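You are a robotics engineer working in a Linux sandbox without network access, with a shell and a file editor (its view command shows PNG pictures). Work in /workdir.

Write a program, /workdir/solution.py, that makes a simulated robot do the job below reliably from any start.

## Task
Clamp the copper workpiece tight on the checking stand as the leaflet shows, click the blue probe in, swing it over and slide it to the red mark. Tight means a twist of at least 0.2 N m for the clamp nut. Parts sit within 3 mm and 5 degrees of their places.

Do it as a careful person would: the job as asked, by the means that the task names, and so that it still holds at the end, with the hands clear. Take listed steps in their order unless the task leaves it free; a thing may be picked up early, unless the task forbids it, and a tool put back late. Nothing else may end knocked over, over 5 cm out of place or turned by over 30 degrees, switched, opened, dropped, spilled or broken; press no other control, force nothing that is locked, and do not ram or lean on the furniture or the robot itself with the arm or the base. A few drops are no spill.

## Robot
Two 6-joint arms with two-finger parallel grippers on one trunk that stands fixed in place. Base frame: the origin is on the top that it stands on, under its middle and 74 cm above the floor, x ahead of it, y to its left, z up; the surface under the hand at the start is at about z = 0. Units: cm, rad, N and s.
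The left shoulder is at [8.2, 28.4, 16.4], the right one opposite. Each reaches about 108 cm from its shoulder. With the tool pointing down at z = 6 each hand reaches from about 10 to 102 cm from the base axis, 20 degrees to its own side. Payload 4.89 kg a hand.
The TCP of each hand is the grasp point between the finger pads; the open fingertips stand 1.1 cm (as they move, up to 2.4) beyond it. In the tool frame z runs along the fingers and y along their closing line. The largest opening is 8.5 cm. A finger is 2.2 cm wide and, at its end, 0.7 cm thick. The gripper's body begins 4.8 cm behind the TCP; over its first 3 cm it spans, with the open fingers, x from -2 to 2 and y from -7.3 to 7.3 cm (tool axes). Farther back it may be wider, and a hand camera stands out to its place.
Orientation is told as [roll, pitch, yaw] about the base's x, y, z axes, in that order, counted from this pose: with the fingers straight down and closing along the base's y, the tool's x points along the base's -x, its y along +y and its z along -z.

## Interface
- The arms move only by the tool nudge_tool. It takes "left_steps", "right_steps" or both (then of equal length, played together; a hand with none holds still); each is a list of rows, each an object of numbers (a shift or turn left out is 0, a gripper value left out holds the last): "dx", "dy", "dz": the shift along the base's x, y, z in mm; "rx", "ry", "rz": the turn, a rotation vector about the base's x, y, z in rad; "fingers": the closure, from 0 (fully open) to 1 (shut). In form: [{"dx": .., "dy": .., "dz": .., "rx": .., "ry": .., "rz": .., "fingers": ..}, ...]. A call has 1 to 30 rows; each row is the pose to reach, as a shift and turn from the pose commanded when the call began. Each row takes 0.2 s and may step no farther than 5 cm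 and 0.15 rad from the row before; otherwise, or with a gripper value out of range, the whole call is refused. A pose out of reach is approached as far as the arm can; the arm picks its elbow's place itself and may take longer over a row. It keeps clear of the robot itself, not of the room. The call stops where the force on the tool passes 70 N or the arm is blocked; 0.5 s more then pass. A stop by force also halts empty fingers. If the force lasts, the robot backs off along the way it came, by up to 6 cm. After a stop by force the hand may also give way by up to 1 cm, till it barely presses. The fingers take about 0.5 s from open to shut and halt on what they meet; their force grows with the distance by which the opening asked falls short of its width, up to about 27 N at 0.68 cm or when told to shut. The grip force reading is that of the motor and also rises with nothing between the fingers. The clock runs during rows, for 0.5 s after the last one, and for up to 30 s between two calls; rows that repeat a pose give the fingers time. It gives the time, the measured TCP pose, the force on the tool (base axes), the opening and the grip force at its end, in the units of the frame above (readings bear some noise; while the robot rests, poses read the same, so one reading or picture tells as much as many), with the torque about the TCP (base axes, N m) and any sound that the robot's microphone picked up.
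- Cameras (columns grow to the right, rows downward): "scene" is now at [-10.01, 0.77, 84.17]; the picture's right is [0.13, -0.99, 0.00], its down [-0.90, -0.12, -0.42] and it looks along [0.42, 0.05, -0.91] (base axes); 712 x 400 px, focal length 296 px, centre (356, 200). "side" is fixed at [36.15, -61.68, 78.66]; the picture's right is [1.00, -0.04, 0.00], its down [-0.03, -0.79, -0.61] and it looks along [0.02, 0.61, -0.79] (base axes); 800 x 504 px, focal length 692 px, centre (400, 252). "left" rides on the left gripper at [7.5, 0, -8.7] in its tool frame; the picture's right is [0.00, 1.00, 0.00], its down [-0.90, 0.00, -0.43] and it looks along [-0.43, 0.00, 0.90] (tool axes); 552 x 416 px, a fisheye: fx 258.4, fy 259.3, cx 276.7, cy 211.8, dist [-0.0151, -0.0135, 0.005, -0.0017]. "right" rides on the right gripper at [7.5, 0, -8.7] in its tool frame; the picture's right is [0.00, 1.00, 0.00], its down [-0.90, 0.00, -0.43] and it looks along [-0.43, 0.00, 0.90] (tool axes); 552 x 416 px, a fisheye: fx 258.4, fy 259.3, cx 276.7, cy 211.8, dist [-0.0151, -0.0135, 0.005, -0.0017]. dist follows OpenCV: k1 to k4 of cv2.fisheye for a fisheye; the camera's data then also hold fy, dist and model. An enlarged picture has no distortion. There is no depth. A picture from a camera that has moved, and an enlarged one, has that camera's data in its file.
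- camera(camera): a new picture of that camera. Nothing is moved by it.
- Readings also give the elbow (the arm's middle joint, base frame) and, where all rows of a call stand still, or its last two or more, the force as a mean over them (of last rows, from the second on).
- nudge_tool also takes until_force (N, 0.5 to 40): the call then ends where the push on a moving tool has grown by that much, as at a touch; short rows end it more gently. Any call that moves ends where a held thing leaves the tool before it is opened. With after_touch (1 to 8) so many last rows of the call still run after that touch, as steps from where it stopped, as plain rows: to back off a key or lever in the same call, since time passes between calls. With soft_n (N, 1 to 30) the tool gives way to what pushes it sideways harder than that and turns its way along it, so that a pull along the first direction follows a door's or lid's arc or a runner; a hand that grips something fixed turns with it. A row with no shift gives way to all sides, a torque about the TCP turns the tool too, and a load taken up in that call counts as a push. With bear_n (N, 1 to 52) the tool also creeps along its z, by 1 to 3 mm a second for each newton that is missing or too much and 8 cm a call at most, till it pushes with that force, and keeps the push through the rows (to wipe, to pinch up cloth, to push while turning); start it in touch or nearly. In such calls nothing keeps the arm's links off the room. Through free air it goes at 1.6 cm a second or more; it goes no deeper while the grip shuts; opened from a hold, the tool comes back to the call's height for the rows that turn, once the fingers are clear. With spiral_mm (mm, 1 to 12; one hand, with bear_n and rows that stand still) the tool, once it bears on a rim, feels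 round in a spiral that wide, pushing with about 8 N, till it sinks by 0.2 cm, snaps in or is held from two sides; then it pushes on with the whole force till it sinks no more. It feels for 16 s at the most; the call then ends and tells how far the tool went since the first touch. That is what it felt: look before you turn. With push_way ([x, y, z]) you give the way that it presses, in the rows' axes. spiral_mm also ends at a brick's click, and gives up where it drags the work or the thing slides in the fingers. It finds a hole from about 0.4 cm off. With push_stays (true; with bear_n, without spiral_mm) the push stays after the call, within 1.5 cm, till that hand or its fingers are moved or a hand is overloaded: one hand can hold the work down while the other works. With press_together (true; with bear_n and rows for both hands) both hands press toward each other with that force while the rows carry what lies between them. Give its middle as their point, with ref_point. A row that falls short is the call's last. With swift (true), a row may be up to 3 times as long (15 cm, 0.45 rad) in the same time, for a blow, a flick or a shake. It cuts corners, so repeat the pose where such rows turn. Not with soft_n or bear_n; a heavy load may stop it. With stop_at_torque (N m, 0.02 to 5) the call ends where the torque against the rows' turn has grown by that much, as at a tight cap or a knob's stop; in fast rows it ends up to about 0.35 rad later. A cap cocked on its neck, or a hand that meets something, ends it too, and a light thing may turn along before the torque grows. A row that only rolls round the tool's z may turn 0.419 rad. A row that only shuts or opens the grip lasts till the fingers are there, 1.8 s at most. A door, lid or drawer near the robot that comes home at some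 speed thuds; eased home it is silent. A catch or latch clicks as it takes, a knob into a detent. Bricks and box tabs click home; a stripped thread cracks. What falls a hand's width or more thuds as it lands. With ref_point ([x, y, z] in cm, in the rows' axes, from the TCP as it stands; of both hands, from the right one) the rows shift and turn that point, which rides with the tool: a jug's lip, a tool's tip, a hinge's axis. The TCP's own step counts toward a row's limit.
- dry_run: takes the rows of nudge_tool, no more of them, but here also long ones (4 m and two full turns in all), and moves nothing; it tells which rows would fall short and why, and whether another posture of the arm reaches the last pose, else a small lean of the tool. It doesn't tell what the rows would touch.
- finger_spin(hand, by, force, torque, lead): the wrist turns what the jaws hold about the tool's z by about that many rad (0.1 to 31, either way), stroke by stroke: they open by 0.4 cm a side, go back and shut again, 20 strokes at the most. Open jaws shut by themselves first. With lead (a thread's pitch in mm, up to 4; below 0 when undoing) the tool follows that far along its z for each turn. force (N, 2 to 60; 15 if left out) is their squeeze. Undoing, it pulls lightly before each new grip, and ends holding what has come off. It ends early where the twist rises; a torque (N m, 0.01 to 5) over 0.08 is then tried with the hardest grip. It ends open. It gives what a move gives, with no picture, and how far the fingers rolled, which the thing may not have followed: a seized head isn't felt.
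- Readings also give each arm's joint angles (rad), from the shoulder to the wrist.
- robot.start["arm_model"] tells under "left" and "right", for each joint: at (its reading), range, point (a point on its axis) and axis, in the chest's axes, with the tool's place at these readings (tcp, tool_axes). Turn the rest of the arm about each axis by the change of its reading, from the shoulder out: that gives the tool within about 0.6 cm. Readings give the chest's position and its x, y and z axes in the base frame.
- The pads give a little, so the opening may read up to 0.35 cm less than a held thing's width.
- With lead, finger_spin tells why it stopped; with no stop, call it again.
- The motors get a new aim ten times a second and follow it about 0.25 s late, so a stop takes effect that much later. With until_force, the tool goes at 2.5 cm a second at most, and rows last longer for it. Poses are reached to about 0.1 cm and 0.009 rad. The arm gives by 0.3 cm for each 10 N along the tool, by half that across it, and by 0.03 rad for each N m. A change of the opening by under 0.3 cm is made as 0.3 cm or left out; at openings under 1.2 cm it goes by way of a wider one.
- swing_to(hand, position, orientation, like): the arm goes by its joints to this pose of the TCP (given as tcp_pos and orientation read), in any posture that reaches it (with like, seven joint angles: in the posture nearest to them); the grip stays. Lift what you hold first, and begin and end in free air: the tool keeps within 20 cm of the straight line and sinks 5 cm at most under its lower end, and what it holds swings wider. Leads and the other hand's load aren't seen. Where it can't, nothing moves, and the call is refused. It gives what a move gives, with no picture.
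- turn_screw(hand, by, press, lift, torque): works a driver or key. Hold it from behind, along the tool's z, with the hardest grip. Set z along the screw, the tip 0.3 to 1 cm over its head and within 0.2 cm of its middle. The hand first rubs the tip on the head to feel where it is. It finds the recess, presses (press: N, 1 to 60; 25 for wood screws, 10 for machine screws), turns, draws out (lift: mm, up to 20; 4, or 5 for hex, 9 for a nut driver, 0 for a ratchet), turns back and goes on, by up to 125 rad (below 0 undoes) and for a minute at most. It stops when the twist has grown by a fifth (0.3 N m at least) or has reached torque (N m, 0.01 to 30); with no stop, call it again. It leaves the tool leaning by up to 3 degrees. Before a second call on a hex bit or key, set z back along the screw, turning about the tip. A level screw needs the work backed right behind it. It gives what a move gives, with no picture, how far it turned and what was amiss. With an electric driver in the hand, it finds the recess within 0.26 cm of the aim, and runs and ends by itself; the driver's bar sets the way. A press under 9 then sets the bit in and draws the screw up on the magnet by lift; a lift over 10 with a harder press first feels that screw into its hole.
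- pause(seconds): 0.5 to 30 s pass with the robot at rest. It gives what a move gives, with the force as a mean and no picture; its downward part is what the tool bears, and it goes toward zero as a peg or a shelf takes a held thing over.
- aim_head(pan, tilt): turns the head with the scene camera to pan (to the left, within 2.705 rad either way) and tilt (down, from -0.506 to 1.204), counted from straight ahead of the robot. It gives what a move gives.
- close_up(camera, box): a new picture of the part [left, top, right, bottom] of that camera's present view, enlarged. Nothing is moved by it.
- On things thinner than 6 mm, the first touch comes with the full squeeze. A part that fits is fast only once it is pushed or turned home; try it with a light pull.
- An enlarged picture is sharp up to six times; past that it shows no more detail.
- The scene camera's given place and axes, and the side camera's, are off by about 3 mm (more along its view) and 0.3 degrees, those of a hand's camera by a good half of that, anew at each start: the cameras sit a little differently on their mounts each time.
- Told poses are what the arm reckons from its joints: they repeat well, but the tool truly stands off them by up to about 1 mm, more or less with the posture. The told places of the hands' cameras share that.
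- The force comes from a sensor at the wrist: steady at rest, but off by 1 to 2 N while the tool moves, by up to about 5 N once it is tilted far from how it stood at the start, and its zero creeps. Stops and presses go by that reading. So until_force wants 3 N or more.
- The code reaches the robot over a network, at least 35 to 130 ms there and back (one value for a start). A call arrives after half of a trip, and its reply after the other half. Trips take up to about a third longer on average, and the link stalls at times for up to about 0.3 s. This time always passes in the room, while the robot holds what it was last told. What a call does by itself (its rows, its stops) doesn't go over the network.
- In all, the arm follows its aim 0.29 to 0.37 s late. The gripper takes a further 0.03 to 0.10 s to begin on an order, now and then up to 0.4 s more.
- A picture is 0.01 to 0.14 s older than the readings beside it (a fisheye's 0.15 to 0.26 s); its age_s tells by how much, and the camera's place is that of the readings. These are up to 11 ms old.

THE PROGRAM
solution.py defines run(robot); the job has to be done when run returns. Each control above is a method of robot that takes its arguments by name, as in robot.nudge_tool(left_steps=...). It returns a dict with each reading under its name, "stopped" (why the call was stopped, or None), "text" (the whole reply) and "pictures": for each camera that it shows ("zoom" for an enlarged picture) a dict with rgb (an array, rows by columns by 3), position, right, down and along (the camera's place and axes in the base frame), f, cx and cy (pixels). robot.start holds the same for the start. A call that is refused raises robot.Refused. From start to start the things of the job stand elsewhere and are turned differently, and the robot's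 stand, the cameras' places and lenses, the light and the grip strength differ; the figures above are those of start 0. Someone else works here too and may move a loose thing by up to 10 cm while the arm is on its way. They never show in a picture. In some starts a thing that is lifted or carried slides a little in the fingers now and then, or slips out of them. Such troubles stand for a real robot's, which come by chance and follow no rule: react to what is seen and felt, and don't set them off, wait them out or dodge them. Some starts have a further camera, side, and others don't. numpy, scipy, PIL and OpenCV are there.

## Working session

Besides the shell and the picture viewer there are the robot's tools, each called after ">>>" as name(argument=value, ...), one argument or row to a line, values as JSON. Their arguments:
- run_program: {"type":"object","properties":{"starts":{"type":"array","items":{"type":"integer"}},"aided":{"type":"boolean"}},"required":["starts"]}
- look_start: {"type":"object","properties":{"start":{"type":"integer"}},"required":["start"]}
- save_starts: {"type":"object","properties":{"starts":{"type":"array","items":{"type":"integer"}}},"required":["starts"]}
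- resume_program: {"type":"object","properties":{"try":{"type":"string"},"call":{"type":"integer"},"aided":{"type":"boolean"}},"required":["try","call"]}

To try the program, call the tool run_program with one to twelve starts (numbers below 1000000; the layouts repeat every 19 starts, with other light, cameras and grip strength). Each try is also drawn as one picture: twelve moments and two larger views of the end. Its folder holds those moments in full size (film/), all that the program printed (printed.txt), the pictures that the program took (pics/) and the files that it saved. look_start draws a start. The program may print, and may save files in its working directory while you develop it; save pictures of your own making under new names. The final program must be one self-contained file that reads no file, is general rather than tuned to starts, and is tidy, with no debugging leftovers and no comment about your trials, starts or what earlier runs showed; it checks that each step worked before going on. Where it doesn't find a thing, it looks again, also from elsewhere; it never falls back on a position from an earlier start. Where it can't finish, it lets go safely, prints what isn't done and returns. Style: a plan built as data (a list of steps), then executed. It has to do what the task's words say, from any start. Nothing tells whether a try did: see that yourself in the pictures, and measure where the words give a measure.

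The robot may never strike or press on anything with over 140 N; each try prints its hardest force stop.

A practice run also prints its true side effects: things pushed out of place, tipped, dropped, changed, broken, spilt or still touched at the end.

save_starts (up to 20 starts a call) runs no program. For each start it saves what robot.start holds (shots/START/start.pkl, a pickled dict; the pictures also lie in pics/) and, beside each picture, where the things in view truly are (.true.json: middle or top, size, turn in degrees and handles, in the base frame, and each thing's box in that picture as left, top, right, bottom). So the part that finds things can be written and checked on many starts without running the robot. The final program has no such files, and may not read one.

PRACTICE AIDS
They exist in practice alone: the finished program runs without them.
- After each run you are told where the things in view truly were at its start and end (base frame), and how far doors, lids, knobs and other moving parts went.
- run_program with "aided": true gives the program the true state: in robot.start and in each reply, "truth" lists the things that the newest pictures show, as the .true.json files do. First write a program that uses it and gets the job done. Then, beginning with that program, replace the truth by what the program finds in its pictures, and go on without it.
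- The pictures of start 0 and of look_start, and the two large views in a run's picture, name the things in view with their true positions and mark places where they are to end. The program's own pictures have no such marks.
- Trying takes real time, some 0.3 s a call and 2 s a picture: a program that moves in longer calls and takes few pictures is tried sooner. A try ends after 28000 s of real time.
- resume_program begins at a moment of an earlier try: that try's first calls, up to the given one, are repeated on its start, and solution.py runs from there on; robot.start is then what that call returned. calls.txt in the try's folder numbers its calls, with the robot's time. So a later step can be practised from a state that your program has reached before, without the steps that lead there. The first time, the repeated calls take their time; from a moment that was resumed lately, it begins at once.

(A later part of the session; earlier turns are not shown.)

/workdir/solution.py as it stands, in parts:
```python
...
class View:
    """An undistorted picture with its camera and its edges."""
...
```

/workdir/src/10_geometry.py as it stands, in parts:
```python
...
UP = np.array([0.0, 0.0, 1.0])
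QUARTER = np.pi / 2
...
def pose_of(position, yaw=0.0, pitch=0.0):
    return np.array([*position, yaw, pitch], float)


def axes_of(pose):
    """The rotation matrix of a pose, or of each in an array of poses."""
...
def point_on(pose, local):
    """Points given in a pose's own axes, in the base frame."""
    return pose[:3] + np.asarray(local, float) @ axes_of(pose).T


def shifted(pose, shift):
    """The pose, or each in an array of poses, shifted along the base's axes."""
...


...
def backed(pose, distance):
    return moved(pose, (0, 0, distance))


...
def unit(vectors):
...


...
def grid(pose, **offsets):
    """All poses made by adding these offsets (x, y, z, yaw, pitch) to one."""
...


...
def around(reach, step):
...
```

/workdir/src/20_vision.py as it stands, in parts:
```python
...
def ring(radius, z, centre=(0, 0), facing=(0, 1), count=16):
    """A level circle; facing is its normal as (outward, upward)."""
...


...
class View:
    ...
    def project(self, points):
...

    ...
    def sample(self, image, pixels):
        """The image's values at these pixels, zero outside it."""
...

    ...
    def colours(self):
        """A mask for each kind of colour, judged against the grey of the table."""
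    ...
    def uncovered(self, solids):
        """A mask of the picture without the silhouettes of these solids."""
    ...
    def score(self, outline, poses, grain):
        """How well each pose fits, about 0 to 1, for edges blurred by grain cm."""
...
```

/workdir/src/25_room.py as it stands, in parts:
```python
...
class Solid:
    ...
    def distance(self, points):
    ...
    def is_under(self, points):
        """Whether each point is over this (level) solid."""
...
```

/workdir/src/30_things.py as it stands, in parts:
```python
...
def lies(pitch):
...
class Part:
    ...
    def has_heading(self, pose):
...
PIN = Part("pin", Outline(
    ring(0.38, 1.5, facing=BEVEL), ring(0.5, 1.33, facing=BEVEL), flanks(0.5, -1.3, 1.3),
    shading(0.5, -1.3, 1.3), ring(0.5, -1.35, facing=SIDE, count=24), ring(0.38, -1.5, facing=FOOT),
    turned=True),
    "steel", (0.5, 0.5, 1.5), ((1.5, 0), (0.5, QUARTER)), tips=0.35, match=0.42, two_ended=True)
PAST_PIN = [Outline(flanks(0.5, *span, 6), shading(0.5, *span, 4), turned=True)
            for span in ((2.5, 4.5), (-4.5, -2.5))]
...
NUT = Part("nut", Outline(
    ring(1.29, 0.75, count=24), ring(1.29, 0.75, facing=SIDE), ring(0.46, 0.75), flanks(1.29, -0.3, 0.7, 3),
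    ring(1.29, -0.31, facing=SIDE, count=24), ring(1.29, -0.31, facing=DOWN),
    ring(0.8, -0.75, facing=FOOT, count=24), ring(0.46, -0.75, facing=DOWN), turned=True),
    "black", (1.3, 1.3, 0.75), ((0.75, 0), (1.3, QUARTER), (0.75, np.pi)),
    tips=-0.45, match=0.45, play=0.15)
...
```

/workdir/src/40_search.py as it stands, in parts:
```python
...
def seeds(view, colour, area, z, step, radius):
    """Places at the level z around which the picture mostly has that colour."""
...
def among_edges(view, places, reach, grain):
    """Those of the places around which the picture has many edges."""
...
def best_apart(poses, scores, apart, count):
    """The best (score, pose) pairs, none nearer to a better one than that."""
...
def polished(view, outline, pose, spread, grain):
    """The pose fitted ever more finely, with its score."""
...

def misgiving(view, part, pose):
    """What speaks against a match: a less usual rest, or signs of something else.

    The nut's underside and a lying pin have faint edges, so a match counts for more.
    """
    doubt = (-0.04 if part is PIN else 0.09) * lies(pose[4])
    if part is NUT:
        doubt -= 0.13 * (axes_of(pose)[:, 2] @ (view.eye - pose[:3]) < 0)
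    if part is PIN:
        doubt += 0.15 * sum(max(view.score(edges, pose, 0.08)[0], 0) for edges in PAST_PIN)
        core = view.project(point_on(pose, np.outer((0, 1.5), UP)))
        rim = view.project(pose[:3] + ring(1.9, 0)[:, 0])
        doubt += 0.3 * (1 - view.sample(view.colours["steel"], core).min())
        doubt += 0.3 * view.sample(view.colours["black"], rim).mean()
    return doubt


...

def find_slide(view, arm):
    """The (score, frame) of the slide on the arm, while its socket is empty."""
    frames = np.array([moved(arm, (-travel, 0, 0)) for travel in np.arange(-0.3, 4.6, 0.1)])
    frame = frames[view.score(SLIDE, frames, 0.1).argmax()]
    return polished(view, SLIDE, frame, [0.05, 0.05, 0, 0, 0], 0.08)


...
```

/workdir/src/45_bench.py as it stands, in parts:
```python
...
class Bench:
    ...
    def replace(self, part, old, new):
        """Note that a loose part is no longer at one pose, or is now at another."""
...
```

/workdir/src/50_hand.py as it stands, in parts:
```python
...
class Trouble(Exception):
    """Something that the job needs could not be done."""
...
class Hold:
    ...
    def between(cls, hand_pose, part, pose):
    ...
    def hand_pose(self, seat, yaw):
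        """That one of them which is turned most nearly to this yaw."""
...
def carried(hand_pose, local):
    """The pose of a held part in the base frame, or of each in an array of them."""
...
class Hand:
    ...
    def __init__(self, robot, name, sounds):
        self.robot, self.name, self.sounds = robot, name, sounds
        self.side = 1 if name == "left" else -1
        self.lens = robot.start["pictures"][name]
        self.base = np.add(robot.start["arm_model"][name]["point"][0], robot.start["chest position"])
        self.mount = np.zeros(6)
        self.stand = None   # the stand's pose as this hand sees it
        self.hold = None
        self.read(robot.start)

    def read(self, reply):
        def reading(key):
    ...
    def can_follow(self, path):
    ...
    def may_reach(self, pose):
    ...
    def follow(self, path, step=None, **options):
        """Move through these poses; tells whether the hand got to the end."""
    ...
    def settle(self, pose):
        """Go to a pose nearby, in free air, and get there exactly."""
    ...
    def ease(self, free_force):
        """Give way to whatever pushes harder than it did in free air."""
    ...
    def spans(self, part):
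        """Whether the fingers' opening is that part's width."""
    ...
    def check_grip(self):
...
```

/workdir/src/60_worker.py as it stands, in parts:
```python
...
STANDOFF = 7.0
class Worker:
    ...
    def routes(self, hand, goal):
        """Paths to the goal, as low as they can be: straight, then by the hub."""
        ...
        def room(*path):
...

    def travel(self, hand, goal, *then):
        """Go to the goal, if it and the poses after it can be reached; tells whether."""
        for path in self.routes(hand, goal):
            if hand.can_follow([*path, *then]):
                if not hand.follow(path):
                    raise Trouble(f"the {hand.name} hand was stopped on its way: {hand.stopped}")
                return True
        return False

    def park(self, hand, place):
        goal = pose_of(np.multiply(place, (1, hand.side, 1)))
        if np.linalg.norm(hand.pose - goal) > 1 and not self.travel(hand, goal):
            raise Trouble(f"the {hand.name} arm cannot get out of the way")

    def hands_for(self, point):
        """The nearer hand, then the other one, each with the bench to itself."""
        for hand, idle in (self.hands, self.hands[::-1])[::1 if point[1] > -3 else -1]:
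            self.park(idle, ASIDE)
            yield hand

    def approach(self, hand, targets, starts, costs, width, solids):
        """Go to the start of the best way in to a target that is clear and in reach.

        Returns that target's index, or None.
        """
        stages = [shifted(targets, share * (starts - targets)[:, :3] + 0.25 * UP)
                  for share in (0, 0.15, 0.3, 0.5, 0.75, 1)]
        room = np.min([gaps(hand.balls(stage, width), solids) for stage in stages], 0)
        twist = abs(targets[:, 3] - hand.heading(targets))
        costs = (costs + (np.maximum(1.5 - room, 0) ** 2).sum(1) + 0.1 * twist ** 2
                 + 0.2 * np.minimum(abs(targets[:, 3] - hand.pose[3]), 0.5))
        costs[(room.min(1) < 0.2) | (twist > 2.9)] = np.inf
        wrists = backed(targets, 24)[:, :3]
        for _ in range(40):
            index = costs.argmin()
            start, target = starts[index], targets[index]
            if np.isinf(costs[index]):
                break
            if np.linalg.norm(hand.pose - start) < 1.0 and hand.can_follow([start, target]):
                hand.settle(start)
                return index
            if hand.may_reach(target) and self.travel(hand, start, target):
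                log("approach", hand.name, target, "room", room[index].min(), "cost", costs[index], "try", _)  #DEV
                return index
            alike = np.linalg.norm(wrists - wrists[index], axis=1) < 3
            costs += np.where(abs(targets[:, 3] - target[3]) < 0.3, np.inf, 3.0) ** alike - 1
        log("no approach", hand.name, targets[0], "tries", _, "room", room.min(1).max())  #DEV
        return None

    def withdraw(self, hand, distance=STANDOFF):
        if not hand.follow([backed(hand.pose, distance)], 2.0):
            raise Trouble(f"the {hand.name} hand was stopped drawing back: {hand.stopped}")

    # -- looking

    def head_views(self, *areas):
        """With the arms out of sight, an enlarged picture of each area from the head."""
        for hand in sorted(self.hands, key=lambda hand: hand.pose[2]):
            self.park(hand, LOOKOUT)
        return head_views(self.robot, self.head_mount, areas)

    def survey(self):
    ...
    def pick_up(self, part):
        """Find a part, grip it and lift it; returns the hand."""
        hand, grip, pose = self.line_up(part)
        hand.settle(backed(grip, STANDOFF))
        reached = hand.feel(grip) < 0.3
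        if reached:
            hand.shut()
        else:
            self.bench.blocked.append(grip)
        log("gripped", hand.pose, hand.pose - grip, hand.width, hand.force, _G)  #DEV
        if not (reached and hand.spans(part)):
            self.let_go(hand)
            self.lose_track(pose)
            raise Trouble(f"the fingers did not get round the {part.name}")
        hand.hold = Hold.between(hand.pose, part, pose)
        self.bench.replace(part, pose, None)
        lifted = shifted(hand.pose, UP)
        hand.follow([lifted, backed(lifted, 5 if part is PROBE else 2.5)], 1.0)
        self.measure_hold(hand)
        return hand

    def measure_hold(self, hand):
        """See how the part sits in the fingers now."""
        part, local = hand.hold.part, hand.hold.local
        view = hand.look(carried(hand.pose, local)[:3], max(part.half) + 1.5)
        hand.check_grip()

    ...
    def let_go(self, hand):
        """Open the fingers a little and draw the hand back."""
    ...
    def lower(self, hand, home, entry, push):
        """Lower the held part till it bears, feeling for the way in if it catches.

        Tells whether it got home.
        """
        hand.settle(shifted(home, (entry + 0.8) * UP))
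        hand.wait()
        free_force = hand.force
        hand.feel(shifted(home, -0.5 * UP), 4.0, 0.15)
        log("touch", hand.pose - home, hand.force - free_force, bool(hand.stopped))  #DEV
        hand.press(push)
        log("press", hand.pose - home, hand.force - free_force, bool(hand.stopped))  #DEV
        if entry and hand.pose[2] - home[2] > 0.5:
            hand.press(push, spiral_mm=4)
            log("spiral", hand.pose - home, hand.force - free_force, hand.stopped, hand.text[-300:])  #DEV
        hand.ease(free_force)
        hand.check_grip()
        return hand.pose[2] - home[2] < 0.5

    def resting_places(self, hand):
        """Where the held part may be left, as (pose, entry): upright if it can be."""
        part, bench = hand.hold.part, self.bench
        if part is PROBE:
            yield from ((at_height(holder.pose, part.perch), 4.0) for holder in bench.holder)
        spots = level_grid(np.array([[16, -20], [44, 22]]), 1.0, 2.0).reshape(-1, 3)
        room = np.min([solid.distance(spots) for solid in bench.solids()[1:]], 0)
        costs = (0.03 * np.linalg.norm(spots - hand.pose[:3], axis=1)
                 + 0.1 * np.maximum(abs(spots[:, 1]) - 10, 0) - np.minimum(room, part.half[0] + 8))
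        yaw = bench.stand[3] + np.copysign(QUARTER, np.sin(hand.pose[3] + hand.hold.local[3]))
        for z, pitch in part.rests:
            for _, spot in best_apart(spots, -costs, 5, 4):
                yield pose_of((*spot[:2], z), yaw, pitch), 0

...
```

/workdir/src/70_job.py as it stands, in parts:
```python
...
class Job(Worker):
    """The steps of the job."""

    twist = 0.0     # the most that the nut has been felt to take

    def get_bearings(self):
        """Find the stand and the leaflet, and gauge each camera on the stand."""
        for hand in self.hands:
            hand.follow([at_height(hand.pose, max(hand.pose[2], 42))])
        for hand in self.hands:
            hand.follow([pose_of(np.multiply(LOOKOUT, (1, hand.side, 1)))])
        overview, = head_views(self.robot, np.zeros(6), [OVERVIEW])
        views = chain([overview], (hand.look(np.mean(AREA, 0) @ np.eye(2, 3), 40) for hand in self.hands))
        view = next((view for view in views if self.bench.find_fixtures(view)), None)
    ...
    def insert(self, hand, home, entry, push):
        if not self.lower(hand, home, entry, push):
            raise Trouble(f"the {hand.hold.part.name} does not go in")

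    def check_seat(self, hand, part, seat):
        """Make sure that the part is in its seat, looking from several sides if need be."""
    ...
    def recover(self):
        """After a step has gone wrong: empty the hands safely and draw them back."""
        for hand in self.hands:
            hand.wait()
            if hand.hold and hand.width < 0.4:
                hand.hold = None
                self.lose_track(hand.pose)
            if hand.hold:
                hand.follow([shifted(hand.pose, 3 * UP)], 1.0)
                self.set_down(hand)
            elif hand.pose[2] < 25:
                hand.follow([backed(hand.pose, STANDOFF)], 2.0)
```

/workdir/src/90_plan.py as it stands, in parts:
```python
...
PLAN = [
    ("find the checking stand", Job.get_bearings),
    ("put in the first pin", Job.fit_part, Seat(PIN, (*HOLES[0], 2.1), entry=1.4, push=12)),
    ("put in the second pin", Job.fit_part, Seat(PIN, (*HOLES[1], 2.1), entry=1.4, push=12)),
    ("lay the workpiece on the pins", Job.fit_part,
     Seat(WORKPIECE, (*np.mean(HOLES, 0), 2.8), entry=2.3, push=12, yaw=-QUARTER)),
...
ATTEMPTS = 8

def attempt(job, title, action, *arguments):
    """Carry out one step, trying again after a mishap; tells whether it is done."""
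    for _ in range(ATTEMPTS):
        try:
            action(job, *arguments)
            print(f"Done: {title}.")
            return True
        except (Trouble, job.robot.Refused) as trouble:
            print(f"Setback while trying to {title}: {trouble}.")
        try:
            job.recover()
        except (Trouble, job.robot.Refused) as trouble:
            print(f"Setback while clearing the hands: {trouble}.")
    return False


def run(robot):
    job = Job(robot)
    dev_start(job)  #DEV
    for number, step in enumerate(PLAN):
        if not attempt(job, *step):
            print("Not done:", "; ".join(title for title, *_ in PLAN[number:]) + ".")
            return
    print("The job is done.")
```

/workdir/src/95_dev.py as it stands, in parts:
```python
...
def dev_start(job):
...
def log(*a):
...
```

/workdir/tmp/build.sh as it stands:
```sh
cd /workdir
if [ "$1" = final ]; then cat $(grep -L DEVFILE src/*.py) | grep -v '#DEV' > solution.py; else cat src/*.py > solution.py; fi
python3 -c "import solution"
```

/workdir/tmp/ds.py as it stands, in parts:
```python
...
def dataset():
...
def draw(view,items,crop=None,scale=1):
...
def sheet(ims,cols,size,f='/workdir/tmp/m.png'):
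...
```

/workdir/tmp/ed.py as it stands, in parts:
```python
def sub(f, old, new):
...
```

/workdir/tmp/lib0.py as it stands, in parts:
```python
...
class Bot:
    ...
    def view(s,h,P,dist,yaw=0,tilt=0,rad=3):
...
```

```bash
cd /workdir; cat tmp/t_survey.py tmp/ed.py tmp/x_drop.py; cat tmp/ds.py | head -80
```

```text
import sys,time; sys.path[:0]=['.','tmp']
from ds import *
from solution import *
ALL=[]
def cases():
    for d in dataset():
        yield d['n'],d['truth'],d['over'],d['tiles'],None
    for r in sorted(glob.glob('runs/038*')):
        N=[n for n in notes(r[5:]) if n['kind'] in('tile','over')]
        yield int(r.split('start')[1]),N[0]['all'],N[6]['picture'],[n['picture'] for n in N[:6]],N[0]['mount']
for i,(n,T,over,tiles,mount) in enumerate(cases()):
    if (n not in map(int,sys.argv[2:])) if sys.argv[2:] else i%2!=int(sys.argv[1]): continue
    t0=time.time(); B=Bench(); ov=View(over); B.find_fixtures(ov)
    if mount is None:
        w=[t for t in T if t['name']=='clamp washer'][0]['centre']; st=pose_of((w[0]-3.27,w[1]-15.48,0))
        def sighting(m): ov.correct(m); return [(ov,STAND,st)]
        mount=fit(sighting,np.zeros(6),[.3,.3,.5]+[.005]*3,(.35,.2,.15))
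    ov.correct(mount); B.find_fixtures(ov); B.swing=B.find_swing_arm(ov)[1][3]-B.stand[3]
    B.find_loose(ov,[View(p,mount) for p in tiles])
    out=[]
    for P,f in B.loose.items():
        C=np.array([t['centre'] for t in T if t['name'].endswith(P.name)])
        out.append(P.name[:4]+' '+' '.join('%.2f%s%s'%(s,'L' if lies(p[4]) else 'I' if p[4] else '', '' if np.linalg.norm(C-p[:3],axis=1).min()<.7 else '!(%d,%d)'%tuple(p[:2].round())) for s,p in f))
    if sys.argv[2:]:
        ims=[]; V=[View(p,mount) for p in tiles]
        C=[pose_of(t['centre']) for t in T if t['name'].endswith('pin')]
        for s,p in B.loose[PIN]+[(0,c) for c in C]:
            print('   ',round(s,2),p,'dist',min(so.distance(p[:3]) for so in B.wood+B.fixtures()).round(2))
            v=max(V,key=lambda v:np.minimum(v.project(p[:3]),np.array(v.rgb.shape[1::-1])-v.project(p[:3])).min())
            im=draw(v,[(PIN.outline,p)] if s else [],scale=2); x,y=(2*v.project(p[:3])).astype(int); r=110
            ims.append(label(np.pad(im,((r,r),(r,r),(0,0)))[y:y+2*r,x:x+2*r].copy(),'%d %.2f'%(n,s)))
        ALL+=(ims+[ims[0]*0]*7)[:7]; sheet(ALL,7,220)
    print(n,n%19,'%.0fs'%(time.time()-t0),' | '.join(out),flush=True)
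def sub(f, old, new):
    f='/workdir/src/'+f
    s=open(f).read(); assert s.count(old)==1, (f, old, s.count(old)); open(f,'w').write(s.replace(old,new))
def between(f, start, end, new):
    f='/workdir/src/'+f
    s=open(f).read(); assert s.count(start)==1,(f,start,s.count(start)); a=s.index(start); b=s.index(end,a+1) if end else len(s)
    open(f,'w').write(s[:a]+new+s[b:])


def drop_test(robot, part, seat, drops):
    job = Job(robot); dev_start(job)
    attempt(job, *PLAN[0])
    def fetch(job, height, lean, spot):
        hand, yaw = job.bring(part, seat, 7)
        goal = pose_of((*point_on(job.bench.stand, spot)[:2], height), 0, lean)
        if not job.travel(hand, goal): log("cannot get to the drop")
        hand.open_to(OPEN); hand.hold = None
        hand.wait(); hand.wait()
        job.withdraw(hand)
        job.lose_track(hand.pose)
        log("=========== DROPPED")
    for d in drops:
        if not attempt(job, "fetch", fetch, *d): return
    attempt(job, "last", lambda job: job.set_down(job.bring(part, seat, 7)[0]))
import glob,json,cv2,numpy as np
def load(f):
    j=json.load(open(f[:-4]+'.json')); p={k:(np.array(v) if isinstance(v,list) else v) for k,v in j.items()}
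    p['rgb']=cv2.imread(f)[...,::-1].copy(); p['file']=f; return p
def dataset():
    for d in sorted(glob.glob('/workdir/runs/02[67]_start*')):
        P=[load(f) for f in sorted(glob.glob(d+'/pics/*zoom.png'))]
        T=json.load(open(d+'/truth.json'))
        w=[t for t in T if t['name']=='clamp washer'][0]['centre']
        stand=np.array([w[0]-11.5,w[1]-16.0,0,0,0])
        hand=P[7:]
        cal=[i for i in range(len(hand)) if hand[i]['position'][2]>34]
        yield dict(dir=d,n=int(d.split('start')[1]),truth=T,stand=stand,over=P[0],tiles=P[1:7],
           cal={'left':hand[cal[0]:cal[0]+4],'right':hand[cal[1]:cal[1]+4]},
           parts={'left':hand[cal[0]+4:cal[1]],'right':hand[cal[1]+5:]},swing=hand[cal[1]+4])
def draw(view,items,crop=None,scale=1):
    im=cv2.resize(view.picture['rgb'][...,::-1].copy(),None,fx=scale,fy=scale,interpolation=cv2.INTER_CUBIC)
    for o,p in items:
        px,n,s=(a[0] for a in view.trace(o,np.array(p,float)[None]))
        for q,m in zip(px[s],n[s]):
            q=(q+.5)*scale-.5; t=m[::-1]*[1,-1]*2
            cv2.line(im,tuple(int(v*16) for v in q-t),tuple(int(v*16) for v in q+t),(0,255,0),1,cv2.LINE_AA,4)
    return im
def rect(view,pose,x0,x1,y0,y1,z,res=.02,gridstep=1):
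    import solution as S
    ys=np.arange(y1,y0,-res); xs=np.arange(x1,x0,-res)
    L=np.stack(np.broadcast_arrays(xs[:,None],ys[None],z),-1)
    im=view.sample(view.rgb,view.project(S.point_on(pose,L)))[...,::-1].clip(0,255).astype(np.uint8).copy()
    for x in np.arange(np.ceil(x0),x1,gridstep):
        r=int(round((x1-x)/res)); im[r:r+1,::6]=(0,255,255); cv2.putText(im,'%g'%x,(0,r),0,.4,(0,255,255))
    for y in np.arange(np.ceil(y0),y1,gridstep):
        c=int(round((y1-y)/res)); im[::6,c:c+1]=(0,255,255); cv2.putText(im,'%g'%y,(c,12),0,.4,(0,255,255))
    return im
def notes(*pats):
    import pickle, solution as S
    for pat in pats:
        for f in sorted(glob.glob('/workdir/runs/'+pat+'/notes.pkl')):
            for n in pickle.load(open(f,'rb')):
                n['picture']['rgb']=cv2.imdecode(n['picture']['rgb'],1); n['view']=S.View(n['picture'],n['mount']); n['run']=f.split('/')[-2]
                if 'part' in n: n['part']=getattr(S,n['part'].upper())
                yield n
def sheet(ims,cols,size,f='/workdir/tmp/m.png'):
    ims=[cv2.resize(i,(size,size),interpolation=cv2.INTER_AREA) for i in ims]; ims+=[ims[0]*0]*(-len(ims)%cols)
    cv2.imwrite(f,np.vstack([np.hstack(ims[i:i+cols]) for i in range(0,len(ims),cols)]))
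def label(im,t): cv2.putText(im,t,(4,24),0,.8,(0,255,255),2); return im
```

```bash
cd /workdir; cat > tmp/e1.py <<'EOF'
import sys; sys.path.insert(0,'tmp')
from ed import *
between('40_search.py','def misgiving(','def find_slide(','''def misgiving(view, part, pose, solids):
    """What speaks against a match: a less usual rest, or signs of something else.

    The nut's underside and a lying pin have faint edges, so a match counts for more.
    """
    doubt = (-0.04 if part is PIN else 0.09) * lies(pose[4])
    if part in (NUT, PIN):
        rim = view.project(pose[:3] + ring(part.half[1] + 1.4, 0)[:, 0])
        doubt += 0.3 * view.sample(view.colours["black"], rim).mean()
    if part is NUT:
        doubt -= 0.13 * (axes_of(pose)[:, 2] @ (view.eye - pose[:3]) < 0)
    if part is PIN:
        core = view.project(point_on(pose, np.outer((0, 1.5), UP)))
        doubt += 0.3 * (1 - view.sample(view.colours["steel"], core).min())
        doubt += 0.15 * sum(max(view.score(edges, pose, 0.08)[0], 0) for edges in PAST_PIN)
        doubt += np.clip(0.8 - min(solid.distance(pose[:3]) for solid in solids), 0, 0.3)
    return doubt


def find_part(view, part, floor, z, pitch, area, solids):
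    """Likely (score, pose) pairs of a part over a floor, with its middle at the level z.

    Places at which the picture shows one of the solids are passed over.
    """
    outline, grain, step = part.outline, part.grain, 3 * part.grain
    places = seeds(view, part.colour, area, z, step, 0.8 * part.half[1])
    places = places[floor.is_under(places)]
    if len(places) and part.colour in ("steel", "black"):
        places = among_edges(view, places, 1.3 * part.half[1], grain)
    ends = places[:, None] + np.outer((-0.9, 1.0), UP) * part.half[1 if lies(pitch) else 2]
    places = places[view.sample(view.uncovered(solids), view.project(ends)).any(1)]
    if not len(places):
        return []
    turn, headings = 0, [[0.0]]
    if part.has_heading(pose_of(places[0], 0, pitch)):
        turn = 1.3 * step / max(part.half)
        headings = [around(QUARTER, turn) + way for way in (0, np.pi)][:2 - part.two_ended]
    blur, count = (1.3 * grain, 40) if part is PIN else (1.8 * grain, 20)
    found = []
    for poses in (with_yaws(places, yaws, pitch) for yaws in headings):
        for _, pose in best_apart(poses, view.score(outline, poses, blur), 0.8, count):
            near = grid(pose, x=around(5 * grain, grain), y=around(5 * grain, grain),
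                        yaw=np.unique([-turn / 2, 0, turn / 2]))
            found += best_apart(near, view.score(outline, near, grain), 0, 1)
    found.sort(key=lambda pair: misgiving(view, part, pair[1], solids) - pair[0])
    fitted = [polished(view, outline, pose, [0.15, 0.15, 0, turn / 3, 0], grain) for _, pose in found[:6]]
    return [(score - misgiving(view, part, pose, solids), pose) for score, pose in fitted]


''')
sub('50_hand.py','''        self.hold = None
        self.read(robot.start)''','''        self.hold = None
        self.way_out = UP   # the direction from which it has come to its place
        self.way_back = []  # its last route, reversed
        self.read(robot.start)''')
between('60_worker.py','    def travel(','    def hands_for(','''    def travel(self, hand, goal, *then):
        """Go to the goal, if it and the poses after it can be reached; tells whether."""
        for path in self.routes(hand, goal):
            if hand.can_follow([*path, *then]):
                start, hand.way_out, hand.way_back = hand.pose, UP, []
                if not hand.follow(path):
                    raise Trouble(f"the {hand.name} hand was stopped on its way: {hand.stopped}")
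                hand.way_back = [*path[::-1], start]
                return True
        return False

    def park(self, hand, place):
        goal = pose_of(np.multiply(place, (1, hand.side, 1)))
        if np.linalg.norm(hand.pose - goal) < 1 or self.travel(hand, goal):
            return
        if not (hand.way_back and hand.follow(hand.way_back) and self.travel(hand, goal)):
            raise Trouble(f"the {hand.name} arm cannot get out of the way")

''')
sub('60_worker.py','''            if np.linalg.norm(hand.pose - start) < 1.0 and hand.can_follow([start, target]):
                hand.settle(start)
                return index
            if hand.may_reach(target) and self.travel(hand, start, target):
                log("approach", hand.name, target, "room", room[index].min(), "cost", costs[index], "try", _)  #DEV
                return index
''','''            near = np.linalg.norm(hand.pose - start) < 1.0 and hand.can_follow([start, target])
            if near:
                hand.settle(start)
            if near or hand.may_reach(target) and self.travel(hand, start, target):
                if not near: log("approach", hand.name, target, "room", room[index].min(), "cost", costs[index], "try", _)  #DEV
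                hand.way_out = unit(start[:3] - target[:3] + 0.01 * UP)
                return index
''')
between('60_worker.py','    def withdraw(','    # -- looking','''    def withdraw(self, hand, distance=STANDOFF):
        """Draw the hand back the way it came."""
        start = hand.pose
        hand.follow([shifted(start, distance * hand.way_out)], 2.0)
        if np.linalg.norm(hand.pose[:3] - start[:3]) < distance / 2:
            raise Trouble(f"the {hand.name} hand was stopped drawing back: {hand.stopped}")

''')
sub('60_worker.py','''        hand.ease(free_force)
        hand.check_grip()
        return''','''        hand.ease(free_force)
        return''')
sub('60_worker.py','''np.array([[16, -20], [44, 22]])''','''np.array([[18, -20], [44, 22]])''')
sub('60_worker.py','''            self.measure_hold(hand)
            if self.lower(hand, hand.hold.hand_pose(place, yaw), entry, 3) or not entry:
                pose = carried(hand.pose, hand.hold.local)
                log("set down", pose, hand.force)  #DEV
                self.let_go(hand)
                self.bench.replace(part, None, pose_of((*pose[:2], place[2]), pose[3], place[4]))
                return
''','''            if hand.spans(part):
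                self.measure_hold(hand)
            if self.lower(hand, hand.hold.hand_pose(place, yaw), entry, 3) or not entry:
                pose = carried(hand.pose, hand.hold.local)
                log("set down", pose, hand.force)  #DEV
                self.bench.replace(part, None, pose_of((*pose[:2], place[2]), pose[3], place[4]))
                self.let_go(hand)
                return
''')
sub('70_job.py','''        if not self.lower(hand, home, entry, push):
            raise Trouble(f"the {hand.hold.part.name} does not go in")
''','''        if not self.lower(hand, home, entry, push):
            raise Trouble(f"the {hand.hold.part.name} does not go in")
        hand.check_grip()
''')
sub('70_job.py','''            elif hand.pose[2] < 25:
                hand.follow([backed(hand.pose, STANDOFF)], 2.0)
''','''            elif hand.pose[2] < 20:
                hand.follow([shifted(hand.pose, STANDOFF * hand.way_out)], 2.0)
''')
between('90_plan.py','def attempt(',None,'''def attempt(job, title, action, *arguments):
    """Carry out one step, trying again after a mishap; tells whether it is done."""
    for _ in range(ATTEMPTS):
        try:
            if job.upset:
                job.recover()
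            action(job, *arguments)
            print(f"Done: {title}.")
            return True
        except (Trouble, job.robot.Refused) as trouble:
            print(f"Setback while trying to {title}: {trouble}.")
            job.upset = True
    return False


def run(robot):
    job = Job(robot)
    dev_start(job)  #DEV
    for number, step in enumerate(PLAN):
        if not attempt(job, *step):
            attempt(job, *PLAN[-1])
            print("Not done:", "; ".join(title for title, *_ in PLAN[number:-1] or [step]) + ".")
            return
    print("The job is done.")
''')
sub('70_job.py','''    twist = 0.0     # the most that the nut has been felt to take
''','''    twist = 0.0     # the most that the nut has been felt to take
    upset = False   # whether a step has gone wrong and left the hands anyhow
''')
sub('70_job.py','''STANDOFF * hand.way_out)], 2.0)
''','''STANDOFF * hand.way_out)], 2.0)
        self.upset = False
''')
EOF
python3 tmp/e1.py && sh tmp/build.sh
export OMP_NUM_THREADS=1; (timeout 560 python3 tmp/t_survey.py 0 > tmp/s0.txt 2>&1 &) ; timeout 560 python3 tmp/t_survey.py 1 > tmp/s1.txt 2>&1; sleep 5; cat tmp/s0.txt tmp/s1.txt
```

```text
19 0 38s work 0.65 | prob 0.83 | nut 0.95 | wash 0.96 | pin 0.72 0.55 0.34L!(25,-22)
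20 1 20s work 0.68 | prob 0.87 | nut 0.90 | wash 0.84 | pin 0.70 0.61
23 4 18s work 0.75 0.35!(15,10) | prob 0.89 | nut 0.93 | wash 0.96 | pin 0.74 0.63
27 8 36s work 0.71 | prob 0.80 | nut 0.83 | wash 0.87 | pin 0.54 0.49
29 10 36s work 0.64 | prob 0.84 | nut 0.73 | wash 0.92 | pin 0.66 0.55
32 13 37s work 0.71 0.36!(37,22) | prob 0.88 | nut 0.97 | wash 1.05 | pin 0.70 0.38 0.33L!(17,-28)
35 16 18s work 0.79 0.36!(15,12) | prob 0.90 | nut 0.93 | wash 0.88 | pin 0.65 0.63
101 6 42s work 0.78 0.34!(27,20) | prob 0.88 | nut 0.81 | wash 0.89 | pin 0.49L 0.46 0.36L!(27,-30) 0.34L!(26,17) 0.34L!(17,-27)
139 6 38s work 0.74 | prob 0.89 | nut 0.77 | wash 0.85 | pin 0.55 0.47L 0.33L!(68,11) 0.32L!(27,-30)
25 6 44s work 0.72 0.33!(27,20) | prob 0.89 | nut 0.81 | wash 0.88 | pin 0.59L 0.57 0.35L!(68,11) 0.34L!(26,16)
21 2 21s work 0.79 0.37!(21,13) | prob 0.90 | nut 0.98 | wash 1.00 | pin 0.71 0.71
26 7 29s work 0.74 | prob 0.90 | nut 0.46L!(47,-26) 0.41L!(11,0) | wash 0.94 | pin 0.66 0.65
28 9 39s work 0.76 0.35!(29,16) | prob 0.88 | nut 0.70 | wash 0.88 | pin 0.69 0.49 0.33L!(43,-19)
30 11 15s work 0.80 0.32!(23,22) | prob 0.91 | nut 0.77 | wash 0.95 | pin 0.74 0.66
34 15 17s work 0.71 | prob 0.86 | nut 0.68 | wash 0.83 | pin 0.70 0.65
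37 18 22s work 0.68 | prob 0.84 | nut 0.96 | wash 0.84 | pin 0.61 0.58
120 6 42s work 0.74 | prob 0.88 | nut 0.73 | wash 0.83 | pin 0.48L 0.47 0.36L!(17,-27) 0.36L!(27,-30) 0.34L!(27,-28)
158 6 38s work 0.73 0.34!(27,20) | prob 0.86 | nut 0.75 | wash 0.86 | pin 0.54L 0.48 0.34L!(68,11) 0.32L!(27,16)
82 6 43s work 0.79 0.33!(27,20) | prob 0.88 | nut 0.79 | wash 0.90 | pin 0.54L 0.46 0.37L!(42,10) 0.36L!(17,-27) 0.36L!(22,2)
```

```bash
cd /workdir; cat > tmp/t_7.py <<'EOF'
import sys,time; sys.path[:0]=['.','tmp']
from ds import *
from solution import *
d=[d for d in dataset() if d['n']==26][0]
T=d['truth']; c=np.array([t['centre'] for t in T if t['name'].endswith('nut')][0]); print(c)
ims=[]
V=[View(p) for p in d['tiles']]
for p in (c,np.array([47,-26,1.3])):
    v=max(V,key=lambda v:np.minimum(v.project(p[:3]),np.array(v.rgb.shape[1::-1])-v.project(p[:3])).min())
    im=draw(v,[],scale=2); x,y=(2*v.project(p[:3])).astype(int); r=200
    ims.append(np.pad(im,((r,r),(r,r),(0,0)))[y:y+2*r,x:x+2*r].copy())
sheet(ims,2,400)
EOF
python3 tmp/t_7.py
```

```text
[10.  -1.2  0.8]
```

View /workdir/tmp/m.png

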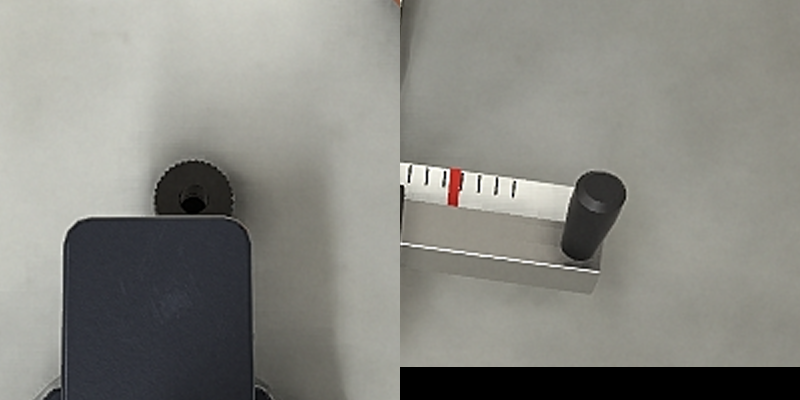

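```bash
cd /workdir; cat > tmp/e1.py <<'EOF'
import sys; sys.path.insert(0,'tmp')
from ed import *
between('40_search.py','def misgiving(','def find_part(','''def misgiving(view, part, pose, solids, black):
    """What speaks against a match: a less usual rest, or signs of something else.

    The nut's underside and a lying pin have faint edges, so a match counts for more.
    """
    def blackness(radius):
        return view.sample(black, view.project(pose[:3] + ring(radius, 0)[:, 0])).mean()

    doubt = (-0.04 if part is PIN else 0.09) * lies(pose[4])
    if part is NUT:
        doubt += 0.3 * blackness(2.7) + 0.4 * max(0.6 - blackness(0.8), 0)
        doubt -= 0.13 * (axes_of(pose)[:, 2] @ (view.eye - pose[:3]) < 0)
    if part is PIN:
        core = view.project(point_on(pose, np.outer((0, 1.5), UP)))
        doubt += 0.3 * blackness(1.9) + 0.3 * (1 - view.sample(view.colours["steel"], core).min())
        doubt += 0.15 * sum(max(view.score(edges, pose, 0.08)[0], 0) for edges in PAST_PIN)
        doubt += np.clip(0.8 - min(solid.distance(pose[:3]) for solid in solids), 0, 0.3)
    return doubt


''')
sub('40_search.py','''    places = places[view.sample(view.uncovered(solids), view.project(ends)).any(1)]
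''','''    uncovered = view.uncovered(solids)
    places = places[view.sample(uncovered, view.project(ends)).any(1)]
''')
sub('40_search.py','''    found.sort(key=lambda pair: misgiving(view, part, pair[1], solids) - pair[0])
    fitted = [polished(view, outline, pose, [0.15, 0.15, 0, turn / 3, 0], grain) for _, pose in found[:6]]
    return [(score - misgiving(view, part, pose, solids), pose) for score, pose in fitted]
''','''    black = view.colours["black"] * uncovered
    found.sort(key=lambda pair: misgiving(view, part, pair[1], solids, black) - pair[0])
    fitted = [polished(view, outline, pose, [0.15, 0.15, 0, turn / 3, 0], grain) for _, pose in found[:6]]
    return [(score - misgiving(view, part, pose, solids, black), pose) for score, pose in fitted]
''')
EOF
python3 tmp/e1.py && sh tmp/build.sh
export OMP_NUM_THREADS=1; (timeout 560 python3 tmp/t_survey.py 0 26 28 34 > tmp/s0.txt 2>&1 &) ; timeout 560 python3 tmp/t_survey.py 1 32 101 27 > tmp/s1.txt 2>&1; sleep 5; grep -h work tmp/s0.txt tmp/s1.txt
```

```text
26 7 27s work 0.74 | prob 0.90 | nut 0.48 | wash 0.94 | pin 0.66 0.65 0.41!(43,-20)
28 9 37s work 0.76 0.35!(29,16) | prob 0.88 | nut 0.70 | wash 0.88 | pin 0.69 0.49 0.36!(43,-25) 0.35L!(43,-19) 0.33L!(46,2)
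34 15 20s work 0.71 | prob 0.86 | nut 0.69 | wash 0.83 | pin 0.70 0.65 0.32!(23,2)
27 8 37s work 0.71 | prob 0.80 | nut 0.83 | wash 0.87 | pin 0.54 0.49
32 13 37s work 0.71 0.36!(37,22) | prob 0.88 | nut 0.97 | wash 1.05 | pin 0.70 0.38 0.33L!(17,-28)
101 6 39s work 0.78 0.34!(27,20) | prob 0.88 | nut 0.81 | wash 0.89 | pin 0.49L 0.46 0.37L!(26,17) 0.36L!(27,-30) 0.34L!(17,-27)
```

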